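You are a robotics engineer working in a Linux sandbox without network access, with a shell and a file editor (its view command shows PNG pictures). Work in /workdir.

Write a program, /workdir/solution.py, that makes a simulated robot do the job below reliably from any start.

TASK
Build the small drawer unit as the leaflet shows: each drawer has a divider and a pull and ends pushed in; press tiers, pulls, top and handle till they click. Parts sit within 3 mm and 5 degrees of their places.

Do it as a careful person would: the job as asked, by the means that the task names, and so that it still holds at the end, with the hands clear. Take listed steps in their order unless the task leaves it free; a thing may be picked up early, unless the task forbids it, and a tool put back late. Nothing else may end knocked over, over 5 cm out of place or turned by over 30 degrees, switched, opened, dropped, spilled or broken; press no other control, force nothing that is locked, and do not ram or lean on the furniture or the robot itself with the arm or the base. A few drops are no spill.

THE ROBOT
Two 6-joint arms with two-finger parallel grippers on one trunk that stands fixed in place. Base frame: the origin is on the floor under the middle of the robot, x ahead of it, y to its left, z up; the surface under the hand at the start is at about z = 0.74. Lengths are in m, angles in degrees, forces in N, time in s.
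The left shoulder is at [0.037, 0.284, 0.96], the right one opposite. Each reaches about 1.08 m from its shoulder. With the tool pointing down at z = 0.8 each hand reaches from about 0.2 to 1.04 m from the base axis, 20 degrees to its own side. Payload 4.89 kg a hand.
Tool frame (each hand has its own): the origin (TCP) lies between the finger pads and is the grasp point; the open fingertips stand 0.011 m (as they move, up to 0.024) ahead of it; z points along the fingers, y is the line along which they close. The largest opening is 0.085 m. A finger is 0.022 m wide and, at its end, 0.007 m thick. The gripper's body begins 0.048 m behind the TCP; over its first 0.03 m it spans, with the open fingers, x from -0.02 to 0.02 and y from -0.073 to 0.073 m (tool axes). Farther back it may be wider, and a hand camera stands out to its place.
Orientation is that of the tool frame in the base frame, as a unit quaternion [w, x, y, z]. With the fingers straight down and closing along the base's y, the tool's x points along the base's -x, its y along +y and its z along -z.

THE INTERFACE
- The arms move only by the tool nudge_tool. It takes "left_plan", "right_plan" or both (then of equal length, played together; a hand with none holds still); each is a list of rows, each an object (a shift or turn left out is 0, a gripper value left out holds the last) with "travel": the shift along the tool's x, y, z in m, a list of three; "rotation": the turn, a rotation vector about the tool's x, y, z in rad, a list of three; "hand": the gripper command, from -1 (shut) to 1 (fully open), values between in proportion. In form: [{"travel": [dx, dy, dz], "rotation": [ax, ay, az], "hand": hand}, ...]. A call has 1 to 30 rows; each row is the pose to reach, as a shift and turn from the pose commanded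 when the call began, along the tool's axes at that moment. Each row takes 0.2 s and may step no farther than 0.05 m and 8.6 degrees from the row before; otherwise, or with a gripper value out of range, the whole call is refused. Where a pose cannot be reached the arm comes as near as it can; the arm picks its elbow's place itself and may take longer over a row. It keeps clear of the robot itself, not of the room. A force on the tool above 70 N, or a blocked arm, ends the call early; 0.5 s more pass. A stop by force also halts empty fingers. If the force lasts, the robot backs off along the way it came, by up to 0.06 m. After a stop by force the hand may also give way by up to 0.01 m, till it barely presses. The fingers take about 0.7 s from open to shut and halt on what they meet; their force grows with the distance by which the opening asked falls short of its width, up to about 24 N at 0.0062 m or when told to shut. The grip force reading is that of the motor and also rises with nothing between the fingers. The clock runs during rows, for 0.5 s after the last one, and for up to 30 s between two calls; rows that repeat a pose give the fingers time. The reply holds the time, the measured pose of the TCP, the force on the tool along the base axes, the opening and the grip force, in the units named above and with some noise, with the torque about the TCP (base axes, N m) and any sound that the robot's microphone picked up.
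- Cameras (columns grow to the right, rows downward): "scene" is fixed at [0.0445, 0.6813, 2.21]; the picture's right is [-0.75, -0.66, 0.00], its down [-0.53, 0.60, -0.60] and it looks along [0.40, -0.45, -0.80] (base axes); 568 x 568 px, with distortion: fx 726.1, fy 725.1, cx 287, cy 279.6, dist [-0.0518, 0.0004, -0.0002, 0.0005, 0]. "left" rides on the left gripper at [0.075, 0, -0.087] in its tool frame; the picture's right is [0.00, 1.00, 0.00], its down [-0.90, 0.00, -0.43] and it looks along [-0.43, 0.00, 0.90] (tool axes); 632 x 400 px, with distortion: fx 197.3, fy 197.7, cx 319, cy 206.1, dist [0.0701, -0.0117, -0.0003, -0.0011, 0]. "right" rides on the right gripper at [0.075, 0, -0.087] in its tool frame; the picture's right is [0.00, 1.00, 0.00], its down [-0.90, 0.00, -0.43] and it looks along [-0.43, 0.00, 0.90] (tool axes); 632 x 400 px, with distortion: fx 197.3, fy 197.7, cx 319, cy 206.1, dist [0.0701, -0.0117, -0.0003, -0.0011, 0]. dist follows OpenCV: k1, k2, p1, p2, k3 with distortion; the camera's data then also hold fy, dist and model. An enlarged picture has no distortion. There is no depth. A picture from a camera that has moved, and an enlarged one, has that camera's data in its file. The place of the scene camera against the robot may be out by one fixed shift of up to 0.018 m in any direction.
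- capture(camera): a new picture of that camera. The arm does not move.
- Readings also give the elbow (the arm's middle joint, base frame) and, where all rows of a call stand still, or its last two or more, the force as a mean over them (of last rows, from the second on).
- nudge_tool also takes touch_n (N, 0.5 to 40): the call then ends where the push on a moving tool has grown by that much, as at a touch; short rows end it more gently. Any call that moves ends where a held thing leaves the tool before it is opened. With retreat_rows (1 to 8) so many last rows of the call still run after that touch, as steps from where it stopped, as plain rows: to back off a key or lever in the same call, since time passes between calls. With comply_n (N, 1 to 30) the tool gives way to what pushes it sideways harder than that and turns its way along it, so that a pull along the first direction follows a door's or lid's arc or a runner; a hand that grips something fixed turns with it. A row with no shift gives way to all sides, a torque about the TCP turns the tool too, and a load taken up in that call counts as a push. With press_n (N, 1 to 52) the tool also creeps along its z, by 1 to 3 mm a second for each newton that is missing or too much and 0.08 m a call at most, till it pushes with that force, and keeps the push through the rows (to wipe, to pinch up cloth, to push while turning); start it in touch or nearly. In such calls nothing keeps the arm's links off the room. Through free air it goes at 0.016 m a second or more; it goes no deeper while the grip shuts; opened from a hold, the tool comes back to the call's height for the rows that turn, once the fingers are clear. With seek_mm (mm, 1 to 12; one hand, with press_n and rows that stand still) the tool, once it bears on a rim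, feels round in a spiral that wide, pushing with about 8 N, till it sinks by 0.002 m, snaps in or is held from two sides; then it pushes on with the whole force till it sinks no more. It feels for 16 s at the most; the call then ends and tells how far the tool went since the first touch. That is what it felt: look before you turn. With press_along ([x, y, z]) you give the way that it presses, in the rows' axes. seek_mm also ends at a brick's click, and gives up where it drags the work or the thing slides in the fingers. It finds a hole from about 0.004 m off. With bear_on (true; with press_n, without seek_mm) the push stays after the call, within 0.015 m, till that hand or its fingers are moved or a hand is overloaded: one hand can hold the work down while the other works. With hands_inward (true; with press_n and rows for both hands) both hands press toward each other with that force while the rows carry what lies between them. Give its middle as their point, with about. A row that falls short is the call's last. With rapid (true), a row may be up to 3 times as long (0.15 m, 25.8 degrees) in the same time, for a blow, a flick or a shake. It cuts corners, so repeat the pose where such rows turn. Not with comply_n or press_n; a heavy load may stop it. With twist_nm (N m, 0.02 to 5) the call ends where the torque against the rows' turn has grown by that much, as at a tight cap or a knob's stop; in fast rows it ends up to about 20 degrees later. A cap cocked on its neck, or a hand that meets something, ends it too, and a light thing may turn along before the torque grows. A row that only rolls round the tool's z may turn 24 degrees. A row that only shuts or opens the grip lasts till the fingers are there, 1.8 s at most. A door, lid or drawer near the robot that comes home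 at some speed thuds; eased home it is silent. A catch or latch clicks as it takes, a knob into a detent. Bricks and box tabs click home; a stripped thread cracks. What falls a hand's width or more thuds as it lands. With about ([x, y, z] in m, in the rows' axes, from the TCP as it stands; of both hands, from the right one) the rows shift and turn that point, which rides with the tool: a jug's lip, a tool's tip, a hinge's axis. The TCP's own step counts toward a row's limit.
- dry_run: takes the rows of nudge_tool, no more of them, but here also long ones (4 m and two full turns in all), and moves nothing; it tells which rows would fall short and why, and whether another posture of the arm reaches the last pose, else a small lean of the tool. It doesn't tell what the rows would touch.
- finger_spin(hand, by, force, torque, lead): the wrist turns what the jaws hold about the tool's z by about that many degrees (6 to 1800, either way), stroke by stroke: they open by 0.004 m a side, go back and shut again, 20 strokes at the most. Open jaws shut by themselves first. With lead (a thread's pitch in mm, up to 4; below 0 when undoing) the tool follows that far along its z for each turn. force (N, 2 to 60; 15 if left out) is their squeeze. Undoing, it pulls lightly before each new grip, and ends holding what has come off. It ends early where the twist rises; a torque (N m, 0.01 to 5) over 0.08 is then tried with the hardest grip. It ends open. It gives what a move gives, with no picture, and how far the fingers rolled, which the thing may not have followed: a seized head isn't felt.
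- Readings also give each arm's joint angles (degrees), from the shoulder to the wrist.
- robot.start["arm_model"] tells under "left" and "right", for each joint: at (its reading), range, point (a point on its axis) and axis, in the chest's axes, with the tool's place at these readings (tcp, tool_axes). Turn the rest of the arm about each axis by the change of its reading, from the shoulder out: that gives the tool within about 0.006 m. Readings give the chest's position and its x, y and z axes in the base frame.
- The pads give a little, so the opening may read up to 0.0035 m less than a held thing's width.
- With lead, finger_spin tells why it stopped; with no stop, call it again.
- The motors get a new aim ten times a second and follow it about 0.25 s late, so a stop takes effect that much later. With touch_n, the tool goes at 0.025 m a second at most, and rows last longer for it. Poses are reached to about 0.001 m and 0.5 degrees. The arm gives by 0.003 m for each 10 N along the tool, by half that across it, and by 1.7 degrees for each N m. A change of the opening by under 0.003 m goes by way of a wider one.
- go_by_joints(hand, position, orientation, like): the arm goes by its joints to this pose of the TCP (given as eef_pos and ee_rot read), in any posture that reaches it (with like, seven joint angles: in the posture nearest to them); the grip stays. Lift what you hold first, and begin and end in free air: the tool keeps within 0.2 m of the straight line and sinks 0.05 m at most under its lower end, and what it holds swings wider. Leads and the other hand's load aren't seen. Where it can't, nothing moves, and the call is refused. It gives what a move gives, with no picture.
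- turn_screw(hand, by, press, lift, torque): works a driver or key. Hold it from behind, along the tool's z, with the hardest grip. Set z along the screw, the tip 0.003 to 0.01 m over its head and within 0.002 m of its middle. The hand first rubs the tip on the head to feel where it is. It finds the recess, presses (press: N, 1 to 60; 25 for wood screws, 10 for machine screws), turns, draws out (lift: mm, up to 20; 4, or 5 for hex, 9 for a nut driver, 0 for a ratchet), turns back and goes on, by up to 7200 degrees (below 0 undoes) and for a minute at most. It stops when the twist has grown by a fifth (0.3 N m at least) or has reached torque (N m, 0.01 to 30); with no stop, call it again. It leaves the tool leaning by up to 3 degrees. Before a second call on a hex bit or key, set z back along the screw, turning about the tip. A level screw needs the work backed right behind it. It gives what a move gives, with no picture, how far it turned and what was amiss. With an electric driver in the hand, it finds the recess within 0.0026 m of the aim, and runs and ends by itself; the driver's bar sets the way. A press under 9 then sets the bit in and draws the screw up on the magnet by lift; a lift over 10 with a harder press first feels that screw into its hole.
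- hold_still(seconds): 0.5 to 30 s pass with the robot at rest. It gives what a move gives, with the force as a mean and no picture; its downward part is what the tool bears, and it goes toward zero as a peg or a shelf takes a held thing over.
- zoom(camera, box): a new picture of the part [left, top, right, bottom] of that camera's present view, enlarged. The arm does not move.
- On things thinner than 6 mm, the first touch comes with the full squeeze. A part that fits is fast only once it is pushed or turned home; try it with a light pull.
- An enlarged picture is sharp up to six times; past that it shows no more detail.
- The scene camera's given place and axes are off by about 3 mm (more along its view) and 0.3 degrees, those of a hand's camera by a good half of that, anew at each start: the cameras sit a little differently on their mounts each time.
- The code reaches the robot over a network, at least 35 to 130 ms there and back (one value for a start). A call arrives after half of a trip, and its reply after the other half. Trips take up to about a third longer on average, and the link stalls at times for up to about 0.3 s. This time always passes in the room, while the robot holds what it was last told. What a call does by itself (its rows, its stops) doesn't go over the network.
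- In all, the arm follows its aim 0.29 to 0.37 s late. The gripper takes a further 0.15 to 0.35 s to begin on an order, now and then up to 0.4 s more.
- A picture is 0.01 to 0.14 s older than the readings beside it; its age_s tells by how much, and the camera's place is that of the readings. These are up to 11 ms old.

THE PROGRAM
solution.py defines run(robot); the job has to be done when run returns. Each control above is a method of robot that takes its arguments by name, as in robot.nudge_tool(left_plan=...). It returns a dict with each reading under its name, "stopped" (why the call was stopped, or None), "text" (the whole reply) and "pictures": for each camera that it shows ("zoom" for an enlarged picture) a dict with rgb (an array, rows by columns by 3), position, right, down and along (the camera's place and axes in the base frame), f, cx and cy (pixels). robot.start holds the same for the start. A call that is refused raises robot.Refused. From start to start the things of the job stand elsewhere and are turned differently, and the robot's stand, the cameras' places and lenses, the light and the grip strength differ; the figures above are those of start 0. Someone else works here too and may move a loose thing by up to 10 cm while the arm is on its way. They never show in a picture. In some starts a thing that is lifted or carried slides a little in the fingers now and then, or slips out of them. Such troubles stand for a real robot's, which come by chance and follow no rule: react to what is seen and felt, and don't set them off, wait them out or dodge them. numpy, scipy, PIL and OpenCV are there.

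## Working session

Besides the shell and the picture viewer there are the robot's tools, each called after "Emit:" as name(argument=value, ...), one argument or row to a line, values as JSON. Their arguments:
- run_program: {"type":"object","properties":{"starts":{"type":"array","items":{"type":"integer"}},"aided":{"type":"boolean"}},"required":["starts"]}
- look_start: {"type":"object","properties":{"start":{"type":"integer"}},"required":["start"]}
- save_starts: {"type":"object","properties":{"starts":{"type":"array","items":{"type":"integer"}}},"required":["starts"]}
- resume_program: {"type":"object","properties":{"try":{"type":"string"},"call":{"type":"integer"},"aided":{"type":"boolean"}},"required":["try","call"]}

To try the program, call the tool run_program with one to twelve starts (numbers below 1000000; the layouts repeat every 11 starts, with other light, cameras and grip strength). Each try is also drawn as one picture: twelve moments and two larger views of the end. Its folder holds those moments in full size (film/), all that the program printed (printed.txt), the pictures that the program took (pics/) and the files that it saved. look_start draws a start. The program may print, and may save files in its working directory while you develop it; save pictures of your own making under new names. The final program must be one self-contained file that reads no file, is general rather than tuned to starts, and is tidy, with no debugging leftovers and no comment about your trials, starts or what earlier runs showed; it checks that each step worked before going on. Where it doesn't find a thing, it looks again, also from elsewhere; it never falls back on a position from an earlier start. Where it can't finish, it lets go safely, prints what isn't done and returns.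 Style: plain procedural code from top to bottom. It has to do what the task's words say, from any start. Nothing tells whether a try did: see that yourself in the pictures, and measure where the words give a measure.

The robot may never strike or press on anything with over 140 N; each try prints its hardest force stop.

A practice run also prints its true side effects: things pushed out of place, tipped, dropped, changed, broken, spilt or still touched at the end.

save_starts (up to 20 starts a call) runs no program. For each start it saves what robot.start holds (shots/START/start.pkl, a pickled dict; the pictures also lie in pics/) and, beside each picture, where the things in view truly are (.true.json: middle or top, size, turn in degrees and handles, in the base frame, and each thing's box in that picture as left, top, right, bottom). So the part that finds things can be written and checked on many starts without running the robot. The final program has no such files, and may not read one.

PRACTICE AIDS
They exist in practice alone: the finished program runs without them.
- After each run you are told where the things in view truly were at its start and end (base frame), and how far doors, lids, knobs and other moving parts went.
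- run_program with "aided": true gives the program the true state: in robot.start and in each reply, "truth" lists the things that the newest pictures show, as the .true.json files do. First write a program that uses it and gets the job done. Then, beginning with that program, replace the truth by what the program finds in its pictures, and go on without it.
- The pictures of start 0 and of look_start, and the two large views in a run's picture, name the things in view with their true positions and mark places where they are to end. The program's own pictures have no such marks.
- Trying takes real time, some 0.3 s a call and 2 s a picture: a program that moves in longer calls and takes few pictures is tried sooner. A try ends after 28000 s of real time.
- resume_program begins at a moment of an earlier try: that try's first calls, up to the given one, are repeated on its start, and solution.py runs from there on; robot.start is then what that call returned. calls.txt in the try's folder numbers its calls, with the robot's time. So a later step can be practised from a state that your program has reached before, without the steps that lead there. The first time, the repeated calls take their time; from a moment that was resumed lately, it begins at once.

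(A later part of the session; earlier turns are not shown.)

```bash
cd /workdir && cat dev/p5_job.py; cat dev/dbg.py; cat dev/full.py dev/slip.py dev/edge.py
```

```text
# ------------------------------------------------------- picking and putting

def refit_in_hand(hand, pictures):
    """Finds how the held part really sits: it may slide and turn along the pads, but hardly across them."""
    part, tool, pads = world["held"][hand], tool_at(hand), pose(0.014 * UP)
    slide = unscrew(inverse(pads) @ part["grip"] @ part["grasp"]["tool"] @ pads) * (1, 0, 1, 0, 1, 0)
    part["pose"] = tool @ pads @ screw(slide) @ inverse(part["grasp"]["tool"] @ pads)
    sag = 0.25 if part["kind"] == "divider" else 1
    result = fit([part], pictures, tool @ pads, (1.2, 0.3 * sag, 1.2, sag, 2.5, 0.7 * sag))
    for shift, swing in ((5, 10), (10, 20)):
        if result["edges"] < 0.55:
            wider = fit([part], pictures, tool @ pads, (shift, 0.4 * sag, shift, 2 * sag, swing, 1.5 * sag))
            result = wider if wider["edges"] > result["edges"] + 0.02 else result
    if not is_sound(result):
        raise RuntimeError("the %s is not seen in the fingers" % part["name"])
    part["pose"] = result["move"] @ part["pose"]
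    part["grip"] = inverse(tool) @ part["pose"]


def check_front(hand, pictures):
    """Makes sure, before it goes in, that the held part's front is where it was thought to be."""
    part = world["held"][hand]
    about = pose(axes=turn(UP, 180))
    same, other = (fit([dict(part, pose=place)], pictures, place, (0.6, 0.6, 0.6, 0.3, 0.3, 0.3))["quality"]
                   for place in (part["pose"], part["pose"] @ about))
    if other > 1.04 * same:
        part.update(pose=part["pose"] @ about, grip=part["grip"] @ about,
                    grasp=dict(part["grasp"], tool=about @ part["grasp"]["tool"]))
        raise RuntimeError("the %s faces the other way" % part["name"])


def guide(hand, places, step=0.003, **options):
    """Takes the held part through the places."""
    path = [world["aim"][hand]]
    for place in places:
        path += straight(path[-1], place @ inverse(world["held"][hand]["grip"]), step, 700 * step)
    return play({hand: path[1:]}, **options)


def fingers_hold(hand, grasp):
    return max(0.0007, grasp["width"] - 0.0045) < opening_of(hand) < grasp["width"] + 0.003


def close_on(hand, part, grasp):
    set_fingers(hand, 0)
    if not fingers_hold(hand, grasp):
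        set_fingers(hand, grasp["opening"])
        if part["astray"]:
            lose(part)
        raise RuntimeError("the fingers did not close on the %s" % part["name"])
    part.update(base=None, astray=False, grip=inverse(grasp["tool"]), grasp=grasp, trail=[centre_of(part)], searched=[])
    world["held"] = {each: part if each == hand else None for each in HANDS}


def pick_up(part, plan):
    """Takes a part and lifts it. For one that lies flat, the fingertips first feel for what it lies on."""
    hand, grasp, thought = plan["hand"], plan["grasp"], part["pose"]
    travel(hand, lifted(part, thought, thought @ grasp["tool"]), grasp["opening"])
    if not follow(part, [look(hand, [part], 0.02)]):
        raise RuntimeError("the %s is not where it was" % part["name"])
    distance, angle = apart(thought, part["pose"])
    if distance > 0.006 or angle > 5:
        raise RuntimeError("the %s has been moved" % part["name"])
    tool, heights = part["pose"] @ grasp["tool"], carry(part["pose"], part["shape"]["corners"])[:, 2]
    top, flat = lifted(part, part["pose"], tool), lies_flat(part)
    path = straight(world["aim"][hand], top) + straight(top, tool, 0.005)
    if flat:
        path += straight(tool, shifted(tool, -0.007 * UP), 0.001)
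    if play({hand: path}, touch_n=3 if flat else 5):
        if not flat or apart(tool_at(hand), tool)[0] > 0.008:
            raise RuntimeError("the fingers met something on their way to the %s" % part["name"])
        go(hand, shifted(world["aim"][hand], 0.8 * MM * UP))
    if flat:
        tool = world["aim"][hand]
        grasp = dict(grasp, tool=inverse(part["pose"]) @ tool)
    close_on(hand, part, grasp)
    clear = shifted(tool, UP * 0.016)
    above = within_reach(hand, shifted(tool, UP * max(0.045, world["table"] + 0.066 - heights.min())))
    if play({hand: straight(tool, clear, 0.004) + straight(clear, above, 0.02)}):
        raise RuntimeError("the %s could not be lifted" % part["name"])


def let_go(hand):
    part = world["held"][hand]
    if np.linalg.norm(force_on(hand)) > 2.5:
        go(hand, tool_at(hand), 0.004)
    world["held"][hand] = None
    set_fingers(hand, max(part["grasp"]["opening"], min(FULL_OPENING, opening_of(hand) + 0.008)))
    if go(hand, within_reach(hand, lifted(part, part["pose"], world["aim"][hand])), 0.01):
        raise RuntimeError("the hand could not draw back from the %s" % part["name"])


def hand_over(part, plan):
    """Passes a part from one hand to the other in the air."""
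    giver, second = plan["hand"], plan["second"]
    taker = OTHER[giver]
    if not holder_of(part):
        pick_up(part, plan)
    first, offer = part["grasp"], plan["place"] @ inverse(part["grip"])
    travel(giver, offer)
    travel(taker, plan["place"] @ second["tool"] @ pose(-0.15 * UP), second["opening"])
    if apart(world["aim"][giver], offer)[0] > 0.01 or go(taker, world["aim"][taker] @ pose(0.08 * UP), 0.02):
        raise RuntimeError("the hands could not meet")
    refit_in_hand(giver, [look(hand, [part]) for hand in HANDS])
    tool = part["pose"] @ second["tool"]
    near = tool @ pose(-0.05 * UP)
    if (not hands_fit(part, dict(first, tool=inverse(part["grip"])), second, 0.003)
            or play({taker: straight(world["aim"][taker], near, 0.01) + straight(near, tool, 0.004)}, touch_n=4)):
        go(taker, tool @ pose(-0.15 * UP), 0.02)
        raise RuntimeError("the other hand does not get at the %s" % part["name"])
    close_on(taker, part, second)
    set_fingers(giver, first["opening"])
    if any(go(hand, world["aim"][hand] @ pose(-0.1 * UP), 0.01) for hand in (giver, taker)):
        raise RuntimeError("the hands could not part")


def set_down(part, plan):
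    """Takes a part to its place on the table."""
    hand, place = plan["hand"], plan["place"]
    if not holder_of(part):
        pick_up(part, plan)
    travel(hand, shifted(place, 0.066 * UP) @ inverse(part["grip"]))
    refit_in_hand(hand, [look(hand, [part])])
    guide(hand, [shifted(place, 0.062 * UP)], 0.01)
    for step in (0.004, 0.002):
        if part["pose"][2, 3] > place[2, 3] + 0.004:
            guide(hand, [shifted(place, -0.004 * UP)], step, touch_n=3)
    if abs(part["pose"][2, 3] - place[2, 3]) > 0.006:
        raise RuntimeError("the %s met something above the table" % part["name"])
    let_go(hand)
    part.update(pose=place, astray=place[2, 2] < 0.99)
    if not follow(part, [look(hand, [part])]):
        raise RuntimeError("the %s does not stand where it was put" % part["name"])


# ------------------------------------------------------------ making room

def outline(shape, place, border=0.0):
    return cv2.convexHull(carry(place, widened(shape, border))[:, :2].astype(np.float32))


def overlap(first, second):
    return cv2.intersectConvexConvex(first, second)[0] > 1e-7


def site_outline(site):
    """The unit's ground, with the room in front that the first drawer needs."""
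    corners = carry(site, [(x, y, 0) for x in (-0.07, 0.07) for y in (-0.125, 0.077)])
    return cv2.convexHull(corners[:, :2].astype(np.float32))


def free_places(part):
    """Places for the part on the table, off the building site and away from fallen parts, the best first."""
    site = named("grey tier")["pose"] if named("grey tier")["placed"] else world.get("site")
    shape = part["shape"]
    taken = [outline(other["shape"], other["pose"], 0.04 * other["astray"]) for other in others_than(part)]
    taken += [] if site is None else [site_outline(site)]
    grid = table_grid(0.015, 0).reshape(-1, 3)
    reach, half = reach_to(grid), (shape["high"] - shape["low"])[:2].min() / 2
    good = (table_margin(grid) > half + 0.025) & (gap_to_room(grid + 0.01 * UP) > half + 0.01) & (reach < 1.04)
    good &= gap_to_parts(grid + 0.002 * UP, others_than(part), 0.1) > half + 0.012
    costs = 25 * np.maximum(0, reach - 0.84) + 3 * np.linalg.norm(grid - part["pose"][:3, 3], axis=1)
    options, turns = [], [(yaw, turn(UP, yaw)) for yaw in range(0, 360, 30)]
    for index, (yaw, axes) in itertools.product(np.flatnonzero(good)[np.argsort(costs[good])], turns):
        place = pose(grid[index], axes)
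        corners, rim = carry(place, shape["corners"]), outline(shape, place, 0.014)
        margin = table_margin(corners).min()
        if margin > 0.02 and gap_to_room(corners).min() > 0.012 and not any(overlap(rim, other) for other in taken):
            rims = [outline(shape, place, border) for border in (0.025, 0.04)]
            options.append((costs[index] + 0.25 * sum(overlap(each, other) for each in rims for other in taken)
                            + 20 * max(0, 0.06 - margin) + abs(wrapped(yaw - yaw_of(part["pose"]))) / 300, place))
        if len(options) > 4800:
            break
    return sorted(options, key=lambda option: option[0])


def as_it_lies(part):
    """The part's pose, turned as it is now, on a level at zero."""
    place = pose(axes=part["pose"][:3, :3]) @ pose(-part["shape"]["middle"])
    return shifted(place, -carry(place, part["shape"]["skin"])[:, 2].min() * UP)


def plan_parking(part, then=lambda moved: True, lie=np.eye(4)):
    """A move that sets a part on a free place on the table, one at which then(part) holds, or None."""
    if part["kind"] not in STEADY and lie[2, 2] > 0.99:
        return None
    options = [(cost, place @ lie) for cost, place in free_places(part)]
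    for _ in range(12):
        places, costs = [place for _, place in options[:400]], [2 * cost for cost, _ in options[:400]]
        plan = places and plan_move(part, places, extra=costs, rescue=part["astray"])
        if not plan:
            options = options[400:]
        elif then(dict(part, pose=plan["place"], astray=False)):
            return plan
        else:
            options = [(cost, place) for cost, place in options
                       if apart(place, plan["place"])[0] > 0.04 or apart(place, plan["place"])[1] > 45]
    return None


def lay_down(hand):
    """Lowers what a hand holds, however it hangs, onto a free place if one is in reach, and lets go."""
    part, tool = world["held"][hand], world["aim"][hand]
    hanging = centre_of(part)[2] - carry(part["pose"], part["shape"]["corners"])[:, 2].min()
    for _, place in free_places(dict(part, shape=SHAPES["tray"])) + free_places(part):
        over = shifted(tool, place[:3, 3] + (hanging + 0.07) * UP - centre_of(part))
        if (np.isfinite(strain(hand, over) + strain(hand, shifted(over, -0.07 * UP)))
                and clearance(over, opening_of(hand), others_than(part), part) > 0.008):
            travel(hand, over)
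            break
    go(hand, shifted(world["aim"][hand], (world["table"] + hanging - centre_of(part)[2] - 0.02) * UP), 0.005, touch_n=3)
    part["astray"] = True
    let_go(hand)
    lose(part)


def in_the_way(site):
    return [part for part in others_than(named("grey tier"), *world["held"].values())
            if not part["placed"] and part["kind"] in STEADY and part["base"] is None
            and overlap(outline(part["shape"], part["pose"]), site_outline(site))]


def choose_site():
    """Where to build: near both arms, away from the table's edge, with few parts in the way."""
    rack, options = named("rack"), []
    for x in np.arange(0.66, 0.851, 0.01):
        for y in np.arange(-0.12, 0.121, 0.01):
            site = upright(x, y, world["table"], -90)
            corners = carry(site, SHAPES["tier"]["corners"])
            far = max(np.linalg.norm(site[:2, 3] - world["arms"][hand]["base"][:2]) for hand in HANDS)
            margin = table_margin(corners).min()
            at_rack = rack["pose"] is not None and overlap(
                outline(rack["shape"], rack["pose"], 0.02), site_outline(site))
            if margin > 0.03 and far < 0.89 and gap_to_room(corners).min() > 0.02 and not at_rack:
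                options.append((len(in_the_way(site)) + 20 * max(0, far - 0.81) + 20 * max(0, 0.08 - margin), site))
    if not options:
        raise RuntimeError("there is no room to build")
    return min(options, key=lambda option: option[0])[1]
# ---- development harness
import pickle,time,traceback,re,base64,zlib
_log=open('log.txt','w'); _n=[RESUME_CALL]; _t0=time.time()
def log(*a):
    _log.write(' '.join(str(x) for x in a)+'\n'); _log.flush()
def r1(v,k=1,n=1): return np.round(np.asarray(v,float)*k,n).tolist()
def show(T): return r1(T[:3,3],1000)+r1(np.degrees(unscrew(T)[3:]),1,2)
class Spy:
    def __init__(s,robot): s.r=robot; s.start=robot.start; s.Refused=robot.Refused
    def __getattr__(s,name):
        f=getattr(s.r,name)
        def call(**k):
            if time.time()-_t0>CAP[0]: raise TimeoutError('cap')
            rep=f(**k); _n[0]+=1
            if 'truth' in rep: _truth[:]=[rep['truth']]
            if name!='zoom':
                hands=[h for h in HANDS if h+'_plan' in k]; t=rep['text']
                snd=' '.join(l for l in t.split('\n') if 'sound' in l.lower() or 'heard' in l.lower())
                log('#%d t%.1f'%(_n[0],rep['clock']),*['%s[%d] %s F%s o%.1f'%(h[0],len(k[h+'_plan']),r1(rep[h+'_eef_pos'],1000),r1(rep.get(h+'_mean force',rep[h+'_force'])),1000*rep[h+'_opening']) for h in hands],
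                    {a:b for a,b in k.items() if 'plan' not in a and a!='press_along'} or '',('STOP:'+rep['stopped'][:110]) if rep['stopped'] else '',snd)
            return rep
        return call
_truth=[]; CAP=[3300]
def save_state(tag):
    w={k:v for k,v in world.items() if k not in('robot','reply')}
    w['last_reply']={k:v for k,v in world['reply'].items() if k not in('pictures','truth')}
    w['lens']={h:dict(v,rgb=np.zeros(v['rgb'].shape,np.uint8)) for h,v in w['lens'].items()}
    open('state_%03d.pkl'%_n[0],'wb').write(zlib.compress(pickle.dumps(w))); log('== state',_n[0],tag,'real %.0f'%(time.time()-_t0))
def load_state(robot):
    world.update(pickle.loads(zlib.decompress(base64.b64decode(RESUME_STATE)))); world.update(robot=robot,reply=robot.start)
    for p in world['parts']: p['shape']=SHAPES[p['kind']]
_fit=fit; _quiet=[0]; _k=[0]
def fit(parts,pictures,frame,spread,rough=False):
    r=_fit(parts,pictures,frame,spread,rough)
    if not _quiet[0]:
        _k[0]+=1; d=inverse(frame)@r['move']@frame
        log('  fit%d'%_k[0],'+'.join(p['name'] for p in parts),[p['hand'][0] for p in pictures],'e%.2f c%.2f'%(r['edges'],r['colour']),[len(p[1]) for p in r['pairs']],show(d))
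        ims=[]
        for pic in pictures[:3]:
            im=(255*(pic['rgb']/255.)**.7).astype(np.uint8)[...,::-1].copy()
            P,uv,n=edge_samples(parts,r['move'],pic,2)
            if len(P)>1:
                st,pl=edge_peaks(pic,uv,n,3)
                for p,o in zip(uv,(st*np.exp(-.5*(pl/.8)**2)).max(1)): cv2.circle(im,tuple(np.round(p*4).astype(int)),2,(0,255,0) if o>.35 else (0,0,255),-1,cv2.LINE_AA,2)
            ims.append(cv2.resize(im,(632,400)))
        if ims: cv2.imwrite('fit%03d.jpg'%_k[0],np.hstack(ims),[1,85])
    return r
def _hush(f):
    def g(*a,**k):
        _quiet[0]+=1
        try: return f(*a,**k)
        finally: _quiet[0]-=1
    return g
best_pose=_hush(best_pose); calibrate=_hush(calibrate)

_snap=snap; _meta=[]
def snap(hand,box):
    p=_snap(hand,box); _meta.append(dict({k:v for k,v in p.items() if k!='rgb'},call=_n[0],truth=_truth[0] if _truth else None,parts=[(q['name'],q['pose']) for q in world['parts']])); pickle.dump(_meta,open('meta.pkl','wb')); return p
_print=print
def print(*a):
    log('PRINT',*a)
    if a and a[0]=='Trouble:': log(''.join(traceback.format_exc().splitlines(True)[-9:-1:2]))
    _print(*[str(x)[:90] for x in a])
def _wrap(name,pre,post=None):
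    f=globals()[name]
    def g(*a,**k):
        if pre: log('>>',name,pre(*a,**k))
        r=f(*a,**k)
        if post: log('<<',name,post(r,*a,**k))
        return r
    globals()[name]=g
def _adv(w,b):
    save_state(w); return w
_wrap('advance',_adv)
_wrap('pick_up',lambda p,pl:(p['name'],pl['hand'],'tilt',round(float(lean_of(p['pose']@pl['grasp']['tool']))),'w',round(pl['grasp']['width']*1000,1),r1(pl['grasp']['tool'][:3,3],1000,0),round(float(pl.get('cost',0)),1)))
_wrap('set_down',lambda p,pl:(p['name'],show(pl['place'])))
_wrap('hand_over',lambda p,pl:(p['name'],pl['hand'],show(pl['place']),show(pl['grasp']['tool']),show(pl['second']['tool'])))
_wrap('lay_down',lambda h:h)
def _hunt0(p,pics):
    save_state('hunt '+p['name']); return p['name']
_wrap('hunt',_hunt0,lambda r,p,pics:None if p['pose'] is None else (r1(centre_of(p),1000),'up',r1(p['pose'][2,:3],1,2),'yaw',round(yaw_of(p['pose'])),'TRUE',true_near(p,centre_of(p),.08)))
def true_near(p,c,r):
    return [(r1(t['centre'],1000,0),t.get('yaw'),t.get('tilt')) for t in (_truth[0] if _truth else []) if 'centre' in t and p['kind'] in t['name'].split()[-1] and np.linalg.norm(np.array(t['centre'])-c)<r]
_wrap('recognise',lambda p,s,pics,f:(save_state('recognise '+p['name']),r1(s,1000,0),true_near(p,s,.1))[1:],lambda r,p,s,pics,f:None if p['pose'] is None else (r1(centre_of(p),1000),'up',r1(p['pose'][2,:3],1,2),p['base'] and p['base']['name']))
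_wrap('drag',lambda p,s:(p['name'],r1(s,1000)),lambda r,p,s:r)
_wrap('tug',lambda p,s:(p['name'],r1(s,1000)),lambda r,p,s:r)
_lk=likeness
def likeness(p,v,a,m):
    r=_lk(p,v,a,m)
    if len(a)==1: log('<< fit_freely  likeness %.2f'%r[0])
    return r
_wrap('likely_spots',None,lambda r,p,v,s=():r1(r,1000,0))
fit_freely=_hush(fit_freely)
_wrap('fit_freely',None,lambda r,p,pics,poses:([round(r[1][k],2) for k in('edges','colour','gain')],r1(carry(r[0],p['shape']['middle']),1000),r1(r[0][2,:3],1,2),'gap',r1(gap_to_all(carry(r[0],p['shape']['skin']),p).min(),1000),fit([dict(p,pose=r[0])],pics,r[0],[.1]*6)['edges']>0))
_wrap('press',lambda p:p['name'])
_wrap('push_in',lambda p:(p['name'],show(p['seat'])))
_wrap('inspect',None,lambda r,p,b,s,h:(p['name'],show(inverse(s)@p['seat']) if r[0]<9 else [99]*6))
_wrap('refit_in_hand',None,lambda r,h,pics:show(world['held'][h]['grip']@world['held'][h]['grasp']['tool']))
_wrap('drawers_out',None,lambda r,l:[show(p['seat']) for p in world['parts'] if p['kind']=='drawer'])
_wrap('survey',lambda:'',lambda r:[(p['name'],None if p['pose'] is None else r1(p['pose'][:3,3],1000,0)+[round(yaw_of(p['pose']))]) for p in mounted_on(None)])
_wrap('take_stock',lambda:save_state('recover'))
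_wrap('guide',None,lambda r,h,places,*a,**k:show(inverse(places[-1])@world['held'][h]['pose']) if world['held'][h] else '')
_best=best_pose
def best_pose(part,pictures,poses):
    r=_best(part,pictures,poses); log('  best',part['name'],len(poses),'q%.2f'%r[1]); return r
_run=run
def run(robot):
    robot=Spy(robot)
    try:
        _run(robot)
    except Exception: log(traceback.format_exc()); _print('CRASH')
    log('== end real %.0f'%(time.time()-_t0))
CHANCE=dict(tier=.12,drawer=.2,pull=.4,divider=.65,tray=.5,handle=.7); CAP[0]=4000
_seen=set(); _r=[None]
class Slippy(Spy):
    def nudge_tool(s,**k):
        f=Spy.__getattr__(s,'nudge_tool'); keys=list(k)
        if len(keys)==1 and len(k[keys[0]])>=6 and _travel[0]:
            h=keys[0][:-5]; p=world['held'][h]
            if p is not None and p['name'] not in _seen:
                _seen.add(p['name'])
                if _r[0].random()<CHANCE[p['kind']]:
                    rows=[dict(r) for r in k[keys[0]]]; u=_r[0].random(); n=0 if u<.3 else len(rows)-3 if u<.5 else int(_r[0].integers(0,len(rows)-2)); rows=rows[:n+5]
                    rows[n]['hand']=min(1,2*(opening_of(h)+.007)/FULL_OPENING-1); log('PRINT DROP',p['name'],n)
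                    f(**{keys[0]:rows}); f(**{keys[0]:[{'hand':min(1,2*(p['grasp']['width']+.012)/FULL_OPENING-1)}]})
                    return dict(f(**{keys[0]:[{'hand':-1}]}),stopped='the held thing left the tool')
        return f(**k)
_travel=[0]; _tr=travel
def travel(*a,**k):
    _travel[0]=1
    try: return _tr(*a,**k)
    finally: _travel[0]=0
_skip=[]; _std=still_to_do
def still_to_do(): return [s for s in _std() if (s[0],s[1] and s[1]['name']) not in _skip]
_adv1=advance; _cnt=collections.Counter()
class Skip(Exception): pass
def advance(w,b):
    key=(w,b and b['name']); _cnt[key]+=1
    if w in('pull','divider') and (_cnt[key]>8 or world['setbacks']>3) and not any(world['held'].values()):
        bad=[p for p in world['parts'] if p['kind']==w and not p['placed'] and (p['astray'] or p['pose'] is None)]
        log('PRINT SKIP',key,[p['name'] for p in bad]); _skip.append(key); world['parts'][:]=[p for p in world['parts'] if not any(p is q for q in bad[:1])]; return
    return _adv1(w,b)
_run=run
def run(robot):
    _r[0]=np.random.default_rng(int(robot.start['pictures']['left']['rgb'].sum())+1)
    robot=Slippy(robot)
    try:
        _run(robot)
    except Exception: log(traceback.format_exc()); _print('CRASH')
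    log('== end real %.0f'%(time.time()-_t0))
CAP[0]=4000; _cnt=collections.Counter(); _r=[None]; _ins=insert
def insert(part,base,seat):
    _cnt[part['name']]+=1
    if part['kind'] in('divider','handle') and _cnt[part['name']]<=1 and _r[0].random()<.75:
        rng=_r[0]; hand=holder_of(part); t0=part['trail'][0]; goal=carry(base['pose']@seat,(0,0,.09))
        want=t0+rng.uniform(.1,1)*(goal-t0)+rng.normal(0,.04,3)
        opts=sorted(free_places(dict(part,pose=pose(want*(1,1,0)+world['table']*UP))),key=lambda o:np.linalg.norm((o[1][:3,3]-want)[:2])+.03*rng.random())
        plan=None
        for k in range(0,200,4):
            plan=plan_move(part,[o[1] for o in opts[k:k+4]])
            if plan: break
        if plan and rng.random()<.8:
            place=plan['place']; log('PRINT DROP',part['name'],show(place))
            travel(hand,shifted(place,.066*UP)@inverse(part['grip']))
            guide(hand,[shifted(place,-.004*UP)],.004,touch_n=3); let_go(hand)
            world['held'][hand]=part; part['pose']=pose(goal); lose(part); world['held'][hand]=None; part['astray']=True
        else:
            lay_down(hand); log('PRINT LAID',part['name'],show(part['last']))
        raise RuntimeError('drill')
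    return _ins(part,base,seat)
_run=run
def run(robot):
    _r[0]=np.random.default_rng(int(robot.start['pictures']['left']['rgb'].sum())+1)
    robot=Spy(robot)
    try:
        _run(robot)
    except Exception: log(traceback.format_exc()); _print('CRASH')
    log('== end real %.0f'%(time.time()-_t0))
```

```bash
cd /workdir && grep -n "def " dev/p2_see.py dev/p3_move.py dev/p4_find.py; grep -n "is_sound" dev/p*.py; sed -n '/^def is_sound/,/^def map_/p' dev/p2_see.py | head -130; sed -n '/^def travel/,/^def grasp/p' dev/p3_move.py | head -130
```

```text
dev/p2_see.py:8:def snap(hand, box):
dev/p2_see.py:15:def camera_of(picture):
dev/p2_see.py:19:def pixels(picture, points):
dev/p2_see.py:24:def in_frame(picture, spots):
dev/p2_see.py:28:def sample(image, spots):
dev/p2_see.py:33:def shades(picture):
dev/p2_see.py:39:def tints(picture):
dev/p2_see.py:45:def learn_table_tint(pictures):
dev/p2_see.py:56:def colour_mask(picture, colour):
dev/p2_see.py:75:def table_grid(step, height):
dev/p2_see.py:82:def behind(points, eye, frame, boxes, grow):
dev/p2_see.py:95:def covers_in(picture, parts):
dev/p2_see.py:102:def in_view(points, picture, parts, move):
dev/p2_see.py:117:def edge_samples(parts, move, picture, stride):
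dev/p2_see.py:131:def edge_peaks(picture, spots, across, reach):
dev/p2_see.py:142:def search_weights(slopes, strength, weights, spread):
dev/p2_see.py:159:def settle_weights(slopes, strength, places, weights):
dev/p2_see.py:170:def colour_share(parts, move, pictures):
dev/p2_see.py:182:def fit(parts, pictures, frame, spread, rough=False):
dev/p2_see.py:194:    def move_by(values):
dev/p2_see.py:229:def fit_at(part, place, pictures, spread, rough=False):
dev/p2_see.py:234:def fit_standing(parts, pictures, shift, swing, rough=False):
dev/p2_see.py:242:def is_sound(result, least=0.42):
dev/p2_see.py:246:def standing_out(drawer):
dev/p2_see.py:251:def follow(part, pictures):
dev/p2_see.py:279:def colour_map(pictures, colour, height, step):
dev/p2_see.py:290:def map_value(field, points, *levels):
dev/p2_see.py:297:def table_margin(points):
dev/p2_see.py:301:def outline_table(pictures):
dev/p2_see.py:309:def map_obstacles(pictures):
dev/p2_see.py:330:def proposals(part, pictures, level, near, count):
dev/p2_see.py:363:def best_pose(part, pictures, poses):
dev/p2_see.py:365:    def fitted(place, shift, swing, rough):
dev/p2_see.py:380:def look(hand, parts, border=0.012):
dev/p2_see.py:393:def calibrate(pictures, shift):
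dev/p2_see.py:398:    def moves(values):
dev/p2_see.py:403:    def misfit(values, pairs):
dev/p3_move.py:4:def gripper_skin(millimetres):
dev/p3_move.py:14:def gap_to_parts(points, parts, within=0.03):
dev/p3_move.py:24:def gap_to_room(points):
dev/p3_move.py:31:def arm_balls(hand, tool):
dev/p3_move.py:39:def clearance(tool, opening, parts, load=None):
dev/p3_move.py:51:def gap_between_arms(hand, tool, other_tool):
dev/p3_move.py:64:def reach_to(points):
dev/p3_move.py:69:def strain(hand, tool):
dev/p3_move.py:78:def lean_and_yaw(tool):
dev/p3_move.py:85:def sweep(hand, start, goal):
dev/p3_move.py:102:def within_reach(hand, tool):
dev/p3_move.py:107:def route(hand, goal, opening):
dev/p3_move.py:130:def resting_tool(hand):
dev/p3_move.py:134:def travel(hand, goal, opening=None):
dev/p3_move.py:153:def viewpoint(hand, parts, earlier=()):
dev/p3_move.py:175:def watch(hand, parts):
dev/p3_move.py:183:def pinch_sites(kind):
dev/p3_move.py:199:def rescue_sites(kind):
dev/p3_move.py:216:def make_grasps(kind, trials):
dev/p3_move.py:229:def grasps_of(kind):
dev/p3_move.py:239:def rescue_grasps_of(kind, flat):
dev/p3_move.py:250:def loose_grasps_on(part):
dev/p3_move.py:262:def lies_flat(part):
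dev/p3_move.py:266:def lifted(part, place, tool):
dev/p3_move.py:273:def fingers_fit(part, place, grasp, parts):
dev/p3_move.py:281:def ways_to_pick(part, rescue, grasps=None):
dev/p3_move.py:295:def picks_of(part, grasps=None):
dev/p3_move.py:305:def plan_move(part, places, steepest=62, on_the_way=np.eye(4), extra=0.0, rescue=False):
dev/p3_move.py:330:def hands_fit(part, first, second, gap=0.007):
dev/p3_move.py:342:def meeting_place(part, giver, first, second):
dev/p3_move.py:362:def plan_handover(part):
dev/p4_find.py:12:def list_parts():
dev/p4_find.py:25:def overview(stops):
dev/p4_find.py:40:def find(part, pictures):
dev/p4_find.py:59:def confirm(part, pictures):
dev/p4_find.py:74:def paint(image, picture, frame, boxes, value):
dev/p4_find.py:82:def evidence(picture, part):
dev/p4_find.py:108:def new_edges(picture, part):
dev/p4_find.py:122:def gap_to_all(points, part):
dev/p4_find.py:128:def likely_spots(part, views, searched=()):
dev/p4_find.py:157:def likeness(part, views, axes, middles):
dev/p4_find.py:172:def match_colour(part, views, spot):
dev/p4_find.py:197:def fit_freely(part, pictures, poses):
dev/p4_find.py:199:    def fitted(place, shift, swing, rough):
dev/p4_find.py:203:    def half_turns(place):
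dev/p4_find.py:206:    def worst_first(options):
dev/p4_find.py:215:def look_around(part, spot):
dev/p4_find.py:227:def is_well_seen(part, place, pictures):
dev/p4_find.py:234:def recognise(part, spot, pictures, far_views):
dev/p4_find.py:257:def hunt(part, pictures):
dev/p4_find.py:267:def survey():
dev/p2_see.py:242:def is_sound(result, least=0.42):
dev/p2_see.py:269:    if not is_sound(result, 0.3 if running else 0.42):
dev/p4_find.py:239:    if (not is_sound(result, 0.52) or not is_well_seen(part, place, pictures)
dev/p5_job.py:14:    if not is_sound(result):
dev/p6_build.py:193:    if not is_sound(result, 0.35):
def is_sound(result, least=0.42):
    return result["edges"] > least and result["colour"] > 0.35


def standing_out(drawer):
    """How far a drawer is from being pushed in."""
    return SEATS["drawer"][1] - carry(inverse(drawer["base"]["pose"]), drawer["pose"][:3, 3])[1]


def follow(part, pictures):
    """Follows a standing part, and first its base, to where the pictures show it. Returns whether they do."""
    while part["fast"]:
        part = part["base"]
    base, running = part["base"], part["kind"] == "drawer" and part["placed"]
    if base is not None:
        follow(base, pictures)
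    tries = [(part["pose"], 1.5, 1.2), (part["pose"], 7, 6)]
    if running:
        tries = [(base["pose"] @ pose(SEATS["drawer"]) @ pose((0, -out, 0)), (0.4, shift), 0.2)
                 for out, shift in [(standing_out(part), 1.5)] + [(out, 8) for out in np.arange(0.004, 0.06, 0.012)]]
    result = {"edges": -1.0}
    for place, shift, swing in tries:
        if result["edges"] < 0.52:
            other = fit_standing(with_riders(part, place, True), pictures, shift, swing)
            possible = not running or standing_out(dict(part, pose=other["move"] @ place)) > -0.005
            if possible and other["edges"] > result["edges"] + 0.04:
                result = dict(other, place=other["move"] @ place)
    if not is_sound(result, 0.3 if running else 0.42):
        return False
    put(part, result["place"])
    if base is not None:
        part["seat"] = inverse(base["pose"]) @ part["pose"]
    return True


# ------------------------------------------------------------ finding parts

def colour_map(pictures, colour, height, step):
    """How surely each place on a level above the table shows a colour."""
    ground = table_grid(step, height)
    total, count = 0, 0
    for picture in pictures:
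        spots = pixels(picture, ground)
        inside = in_frame(picture, spots)
        total, count = total + inside * sample(colour_mask(picture, colour), spots), count + inside
    return (total / np.maximum(count, 1)).astype(np.float32) ** 2


def map_value(field, points, *levels):
def travel(hand, goal, opening=None):
    """Takes a hand to a pose in free air; the other hand gives way if it has to."""
    other = OTHER[hand]
    for blocked in (False, True):
        path = route(hand, goal, max(opening_of(hand), opening or 0))
        if path is None:
            raise RuntimeError("no free way for the %s hand" % hand)
        gaps = [gap_between_arms(hand, tool, world["aim"][other]) for tool in [world["aim"][hand]] + path]
        if blocked or gaps[-1] < 0.03 or min(gaps) < min(0.03, gaps[0]):
            retreat = route(other, resting_tool(other), opening_of(other))
            if retreat is None or play({other: retreat}) and "the other arm" not in world["reply"]["text"]:
                raise RuntimeError("the %s hand could not give way" % other)
        stopped = play({hand: path}, opening)
        if not stopped or "the other arm" not in world["reply"]["text"]:
            break
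    if stopped:
        raise RuntimeError("the %s hand was stopped on its way: %s" % (hand, stopped))


def viewpoint(hand, parts, earlier=()):
    """The cost and the pose of a hand whose camera sees the parts well, unlike in earlier pictures, or None."""
    point = np.mean([centre_of(part) for part in parts], axis=0)
    other = OTHER[hand]
    lens = {"hand": hand, "f": 200.0, "cx": 316, "cy": 200, "rgb": np.zeros((400, 632))}
    options, tilts = [], (25, 0, -15, 45) if earlier else (25, 0)
    for distance, tilt, yaw in itertools.product((0.31, 0.36, 0.42), tilts, range(0, 360, 30)):
        tool = viewing_pose(point, yaw, tilt, distance)
        if (np.isinf(strain(hand, tool)) or SIDE[hand] * tool[1, 3] < -0.18
                or gap_between_arms(hand, tool, world["aim"][other]) < 0.05
                or clearance(tool, opening_of(hand), others_than()) < 0.015):
            continue
        view = dict(lens, tools={hand: tool, other: tool_at(other)})
        shares = [len(edge_samples([part], np.eye(4), view, 4)[0]) * 4 / len(part["shape"]["points"]) for part in parts]
        shift, angle = apart(world["aim"][hand], tool)
        sameness = sum(np.exp(6 * (camera_of(view)[:3, 2] @ camera_of(picture)[:3, 2] - 1)) for picture in earlier)
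        effort = 0.3 * shift + 0.001 * angle + 0.2 * strain(hand, tool)
        sight = 0.3 * np.log(np.array(shares) + 0.02).mean() + 0.004 * tilt * (not earlier) - 2 * distance
        options.append((effort - sight + sameness, tool))
    return min(options, key=lambda option: option[0], default=None)


def watch(hand, parts):
    best = viewpoint(hand, parts)
    if best:
        travel(hand, best[1])


# ------------------------------------------------------------------ grasps

def pinch_sites(kind):
    """Where fingertips may close on an upright part: their middle in mm, the axis, the width, and a cost."""
    sites = {
        "tier": [((side * 47.5, y, 18), 0, 3, abs(y) / 30) for side in (-1, 1) for y in (4, -16, 24)]
        + [((x, 63.5, 18), 1, 3, 0.3 + abs(x) / 30) for x in (0, -20, 20)],
        "drawer": [((x, -61.8, 7), 1, 2.4, abs(x) / 30) for x in (0, -24, 24)]
        + [((x, 61.8, 10), 1, 2.4, 1 + abs(x) / 30) for x in (0, -20, 20)]
        + [((side * 43.8, y, 10), 0, 2.4, abs(y) / 30) for side in (-1, 1) for y in (-10, -30, 34)],
        "pull": [((0, 0, 3), 1, 24, 0), ((0, -9.5, 3), 0, 13.3, 2), ((0, 7, 3), 0, 31.8, 1)],
        "divider": [((x, 0, 14), 1, 2.9, abs(x) / 15) for x in (0, -12, 12, -22, 22)] + [((0, 0, 21), 1, 2.9, 3)],
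        "tray": [((x, side * 63.5, 5), 1, 3, abs(x) / 30) for side in (-1, 1) for x in (0, -20, 20)]
        + [((side * 47.5, y, 5), 0, 3, abs(y) / 40) for side in (-1, 1) for y in (-22, 22)],
        "handle": [((0, 0, 19), 0, 71.4, 0)] + [((x, 0, 27), 1, 10.6, 3 + abs(x) / 15) for x in (0, -12, 12)]}
    return sites[kind]


def rescue_sites(kind):
    """Where a fallen part may be pinched, from whatever side: the middle in mm, the axis, the width."""
    posts = [((x, y, 8), 1, 12) for x in (-62.5, 62.5) for y in (-59, 59)]
    sites = {
        "tier": posts + [((side * 47.5, y, z), 0, 3) for side in (-1, 1) for y in (-25, 0, 25) for z in (22, 32)]
        + [((x, 63.5, 26), 1, 3) for x in (-22, 0, 22)] + [((x, -48, 1.5), 2, 3) for x in (-20, 20)],
        "drawer": [((side * 43.8, y, 18), 0, 2.4) for side in (-1, 1) for y in (-35, -10, 36)]
        + [((x, side * 61.8, 14), 1, 2.4) for side in (-1, 1) for x in (-22, 0, 22)],
        "pull": [((0, 7, 9), 0, 31.8), ((0, -5, 9), 0, 13.5), ((0, 0, 9), 1, 24), ((0, -3, 9), 2, 17.8)],
        "divider": [((x, 0, 15), 2, 30) for x in (-30, -20, -10, 10, 20, 30)]
        + [((x, 0, 15), 1, 2.9) for x in (-28, 0, 28)],
        "tray": posts + [((x, side * 63.5, 8), 1, 3) for side in (-1, 1) for x in (-22, 0, 22)]
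        + [((side * 47.5, y, 8), 0, 3) for side in (-1, 1) for y in (-25, 25)],
        "handle": [((0, 0, 28), 0, 71.4), ((0, 0, 36), 1, 10.6), ((0, 0, 36), 2, 9.3)]}
    return sites[kind]


def make_grasps(kind, trials):
    """The trials (the fingertips' middle, the tool's axes, a width and a cost) at which the open fingers fit."""
    grasps = []
    for tip, axes, width, cost in trials:
        opening = min(FULL_OPENING, (width + 11) * MM)
        tool = pose(tip * MM - axes[:, 2] * tip_ahead(width * MM), axes)
        points, extra = gripper_skin(round(opening / MM))
        if (box_distance(carry(tool, points), SHAPES[kind]["boxes"]) - extra / 2).min() > 0.0012:
            grasps.append({"tool": tool, "width": width * MM, "opening": opening, "cost": cost})
    return grasps


@functools.lru_cache(maxsize=None)
def grasps_of(kind):
```

```bash
cd /workdir && ls runs | wc -l; grep -l "heard.*pop" runs/*/log.txt; grep -n "heard.*pop" runs/0[012]*/log.txt runs/03[012]*/log.txt | cut -c1-260; cat tmp/sum.py; df -h /workdir | tail -1
```

```text
124
runs/020_start11/log.txt
runs/021_start20/log.txt
runs/028_start10/log.txt
runs/028_start4/log.txt
runs/032_start46/log.txt
runs/033_start44/log.txt
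runs/033_start47/log.txt
runs/020_start11/log.txt:348:#223 t522.9 r[2] [668.6, -22.2, 887.4] F[0.0, -0.2, 7.9] o24.1 {'press_n': 8, 'seek_mm': 4, 'press_along': [0.3428537117466926, -0.01654824570181937, 0.9392430398494885]}  heard: pop
runs/020_start11/log.txt:473:#297 t681.3 l[2] [722.6, 38.1, 900.0] F[-0.9, 0.2, 6.0] o2.9 {'press_n': 8, 'seek_mm': 4, 'press_along': [-0.001993978066241272, 0.0020059779342427243, 0.9999960000439999]} STOP:stopped in row 2 (left hand): it sank and bears again
runs/021_start20/log.txt:457:#295 t729.6 r[2] [799.8, -41.1, 901.2] F[-0.2, 0.0, 7.0] o3.0 {'press_n': 8, 'seek_mm': 4}  heard: pop
runs/028_start10/log.txt:1108:#694 t1892.7 r[1] [712.2, -52.2, 912.6] F[0.2, -0.2, 3.9] o0.2  STOP:stopped in row 1 (right hand): the held thing left the tool; the commanded pose is now the measured one heard: pop
runs/028_start4/log.txt:757:#439 t1136.8 r[1] [675.5, -36.7, 874.9] F[-0.0, 0.2, -0.0] o35.1   heard: pop
runs/032_start46/log.txt:788:#496 t1034.6 l[7] [794.0, -40.3, 913.0] F[-0.2, 0.8, 0.2] o73.0 {'touch_n': 9} STOP:stopped in row 7 (left hand): the force on the tool changed by as much as was asked; the commanded pose now li heard: snap, pop
runs/032_start46/log.txt:1029:#693 t1399.5 r[12] [812.3, -194.1, 873.5] F[4.8, 1.5, 30.5] o79.8   heard: pop
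import sys,re,glob,ast
# one line per move
for d in sorted(sum((glob.glob(f'/workdir/runs/{a}*') for a in sys.argv[1:] if not a.startswith('-')),[])):
    L=open(d+'/log.txt').read().split('\n'); print('##',d.split('/')[-1],L[-2][:40]); out=[]; cur=None
    for l in L:
        if l.startswith('== state'): call=l.split()[2]
        if l.startswith(('>> advance','>> take_stock','>> push_in')): cur=dict(t='@'+call+' '+l[3:].replace('advance ','')[:50],e=[],n=0,x=''); out.append(cur)
        if cur is None: continue
        if l.startswith('>> pick_up'): a=ast.literal_eval(l[11:]); cur['t']+=' [%s %s t%d w%g]'%(a[0],a[1][0],a[3],a[5])
        m=re.match(r'  fit\d+ (.*) \[.*\] e([\d.]+) c([\d.]+)',l)
        if m: cur['e'].append((float(m[2]),float(m[3])))
        if l.startswith('<< refit_in_hand'):
            v=ast.literal_eval(l[17:])
            if max(map(abs,v[:3]))>2.5 or max(map(abs,v[3:]))>1.5: cur['x']+=' SLID'+str(v)
        if "'touch_n': 3" in l: cur['n']+=1
        if 'heard' in l: cur['x']+=' '+l[l.index('heard:')+7:]
        if 'seek_mm' in l: cur['x']+=' SEEK'
        elif 'STOP:' in l and 'changed by as much' not in l: cur['x']+=' '+l.split()[0]+l[l.index('STOP:'):][:90]
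        if l.startswith('>> press'): cur['x']+=' PRESS'
        if l.startswith('>> set_down'): cur['x']+=' down'+str([round(v) for v in ast.literal_eval(l[12:])[1][:2]])
        if l.startswith('<< inspect'): v=ast.literal_eval(l[11:])[1]; cur['x']+=' ok' if max(map(abs,v))<1.2 else ' off'+str(v)
        if l.startswith('PRINT'): cur['x']+=' !'+l[6:]
        if l.startswith('<< drawers_out'): cur['x']+=' out'+str([round(-1-v[1],1) for v in ast.literal_eval(l[15:])])
        if l.startswith('<< survey'): cur['x']+=' lost'+str([n for n,p in ast.literal_eval(l[10:]) if p is None])
    for c in out:
        plain=c['n']<=1 and c['x'].strip() in('ok','snap ok') and min(c['e'])[0]>.5
        if '-a' in sys.argv or not plain: print(c['t'],'n%d'%c['n'],'e%.2f c%.2f'%(min(c['e'])[0],min(v for _,v in c['e'])) if c['e'] else '',c['x'])
/dev/vda        252G  6.2G   75G   8% /
```

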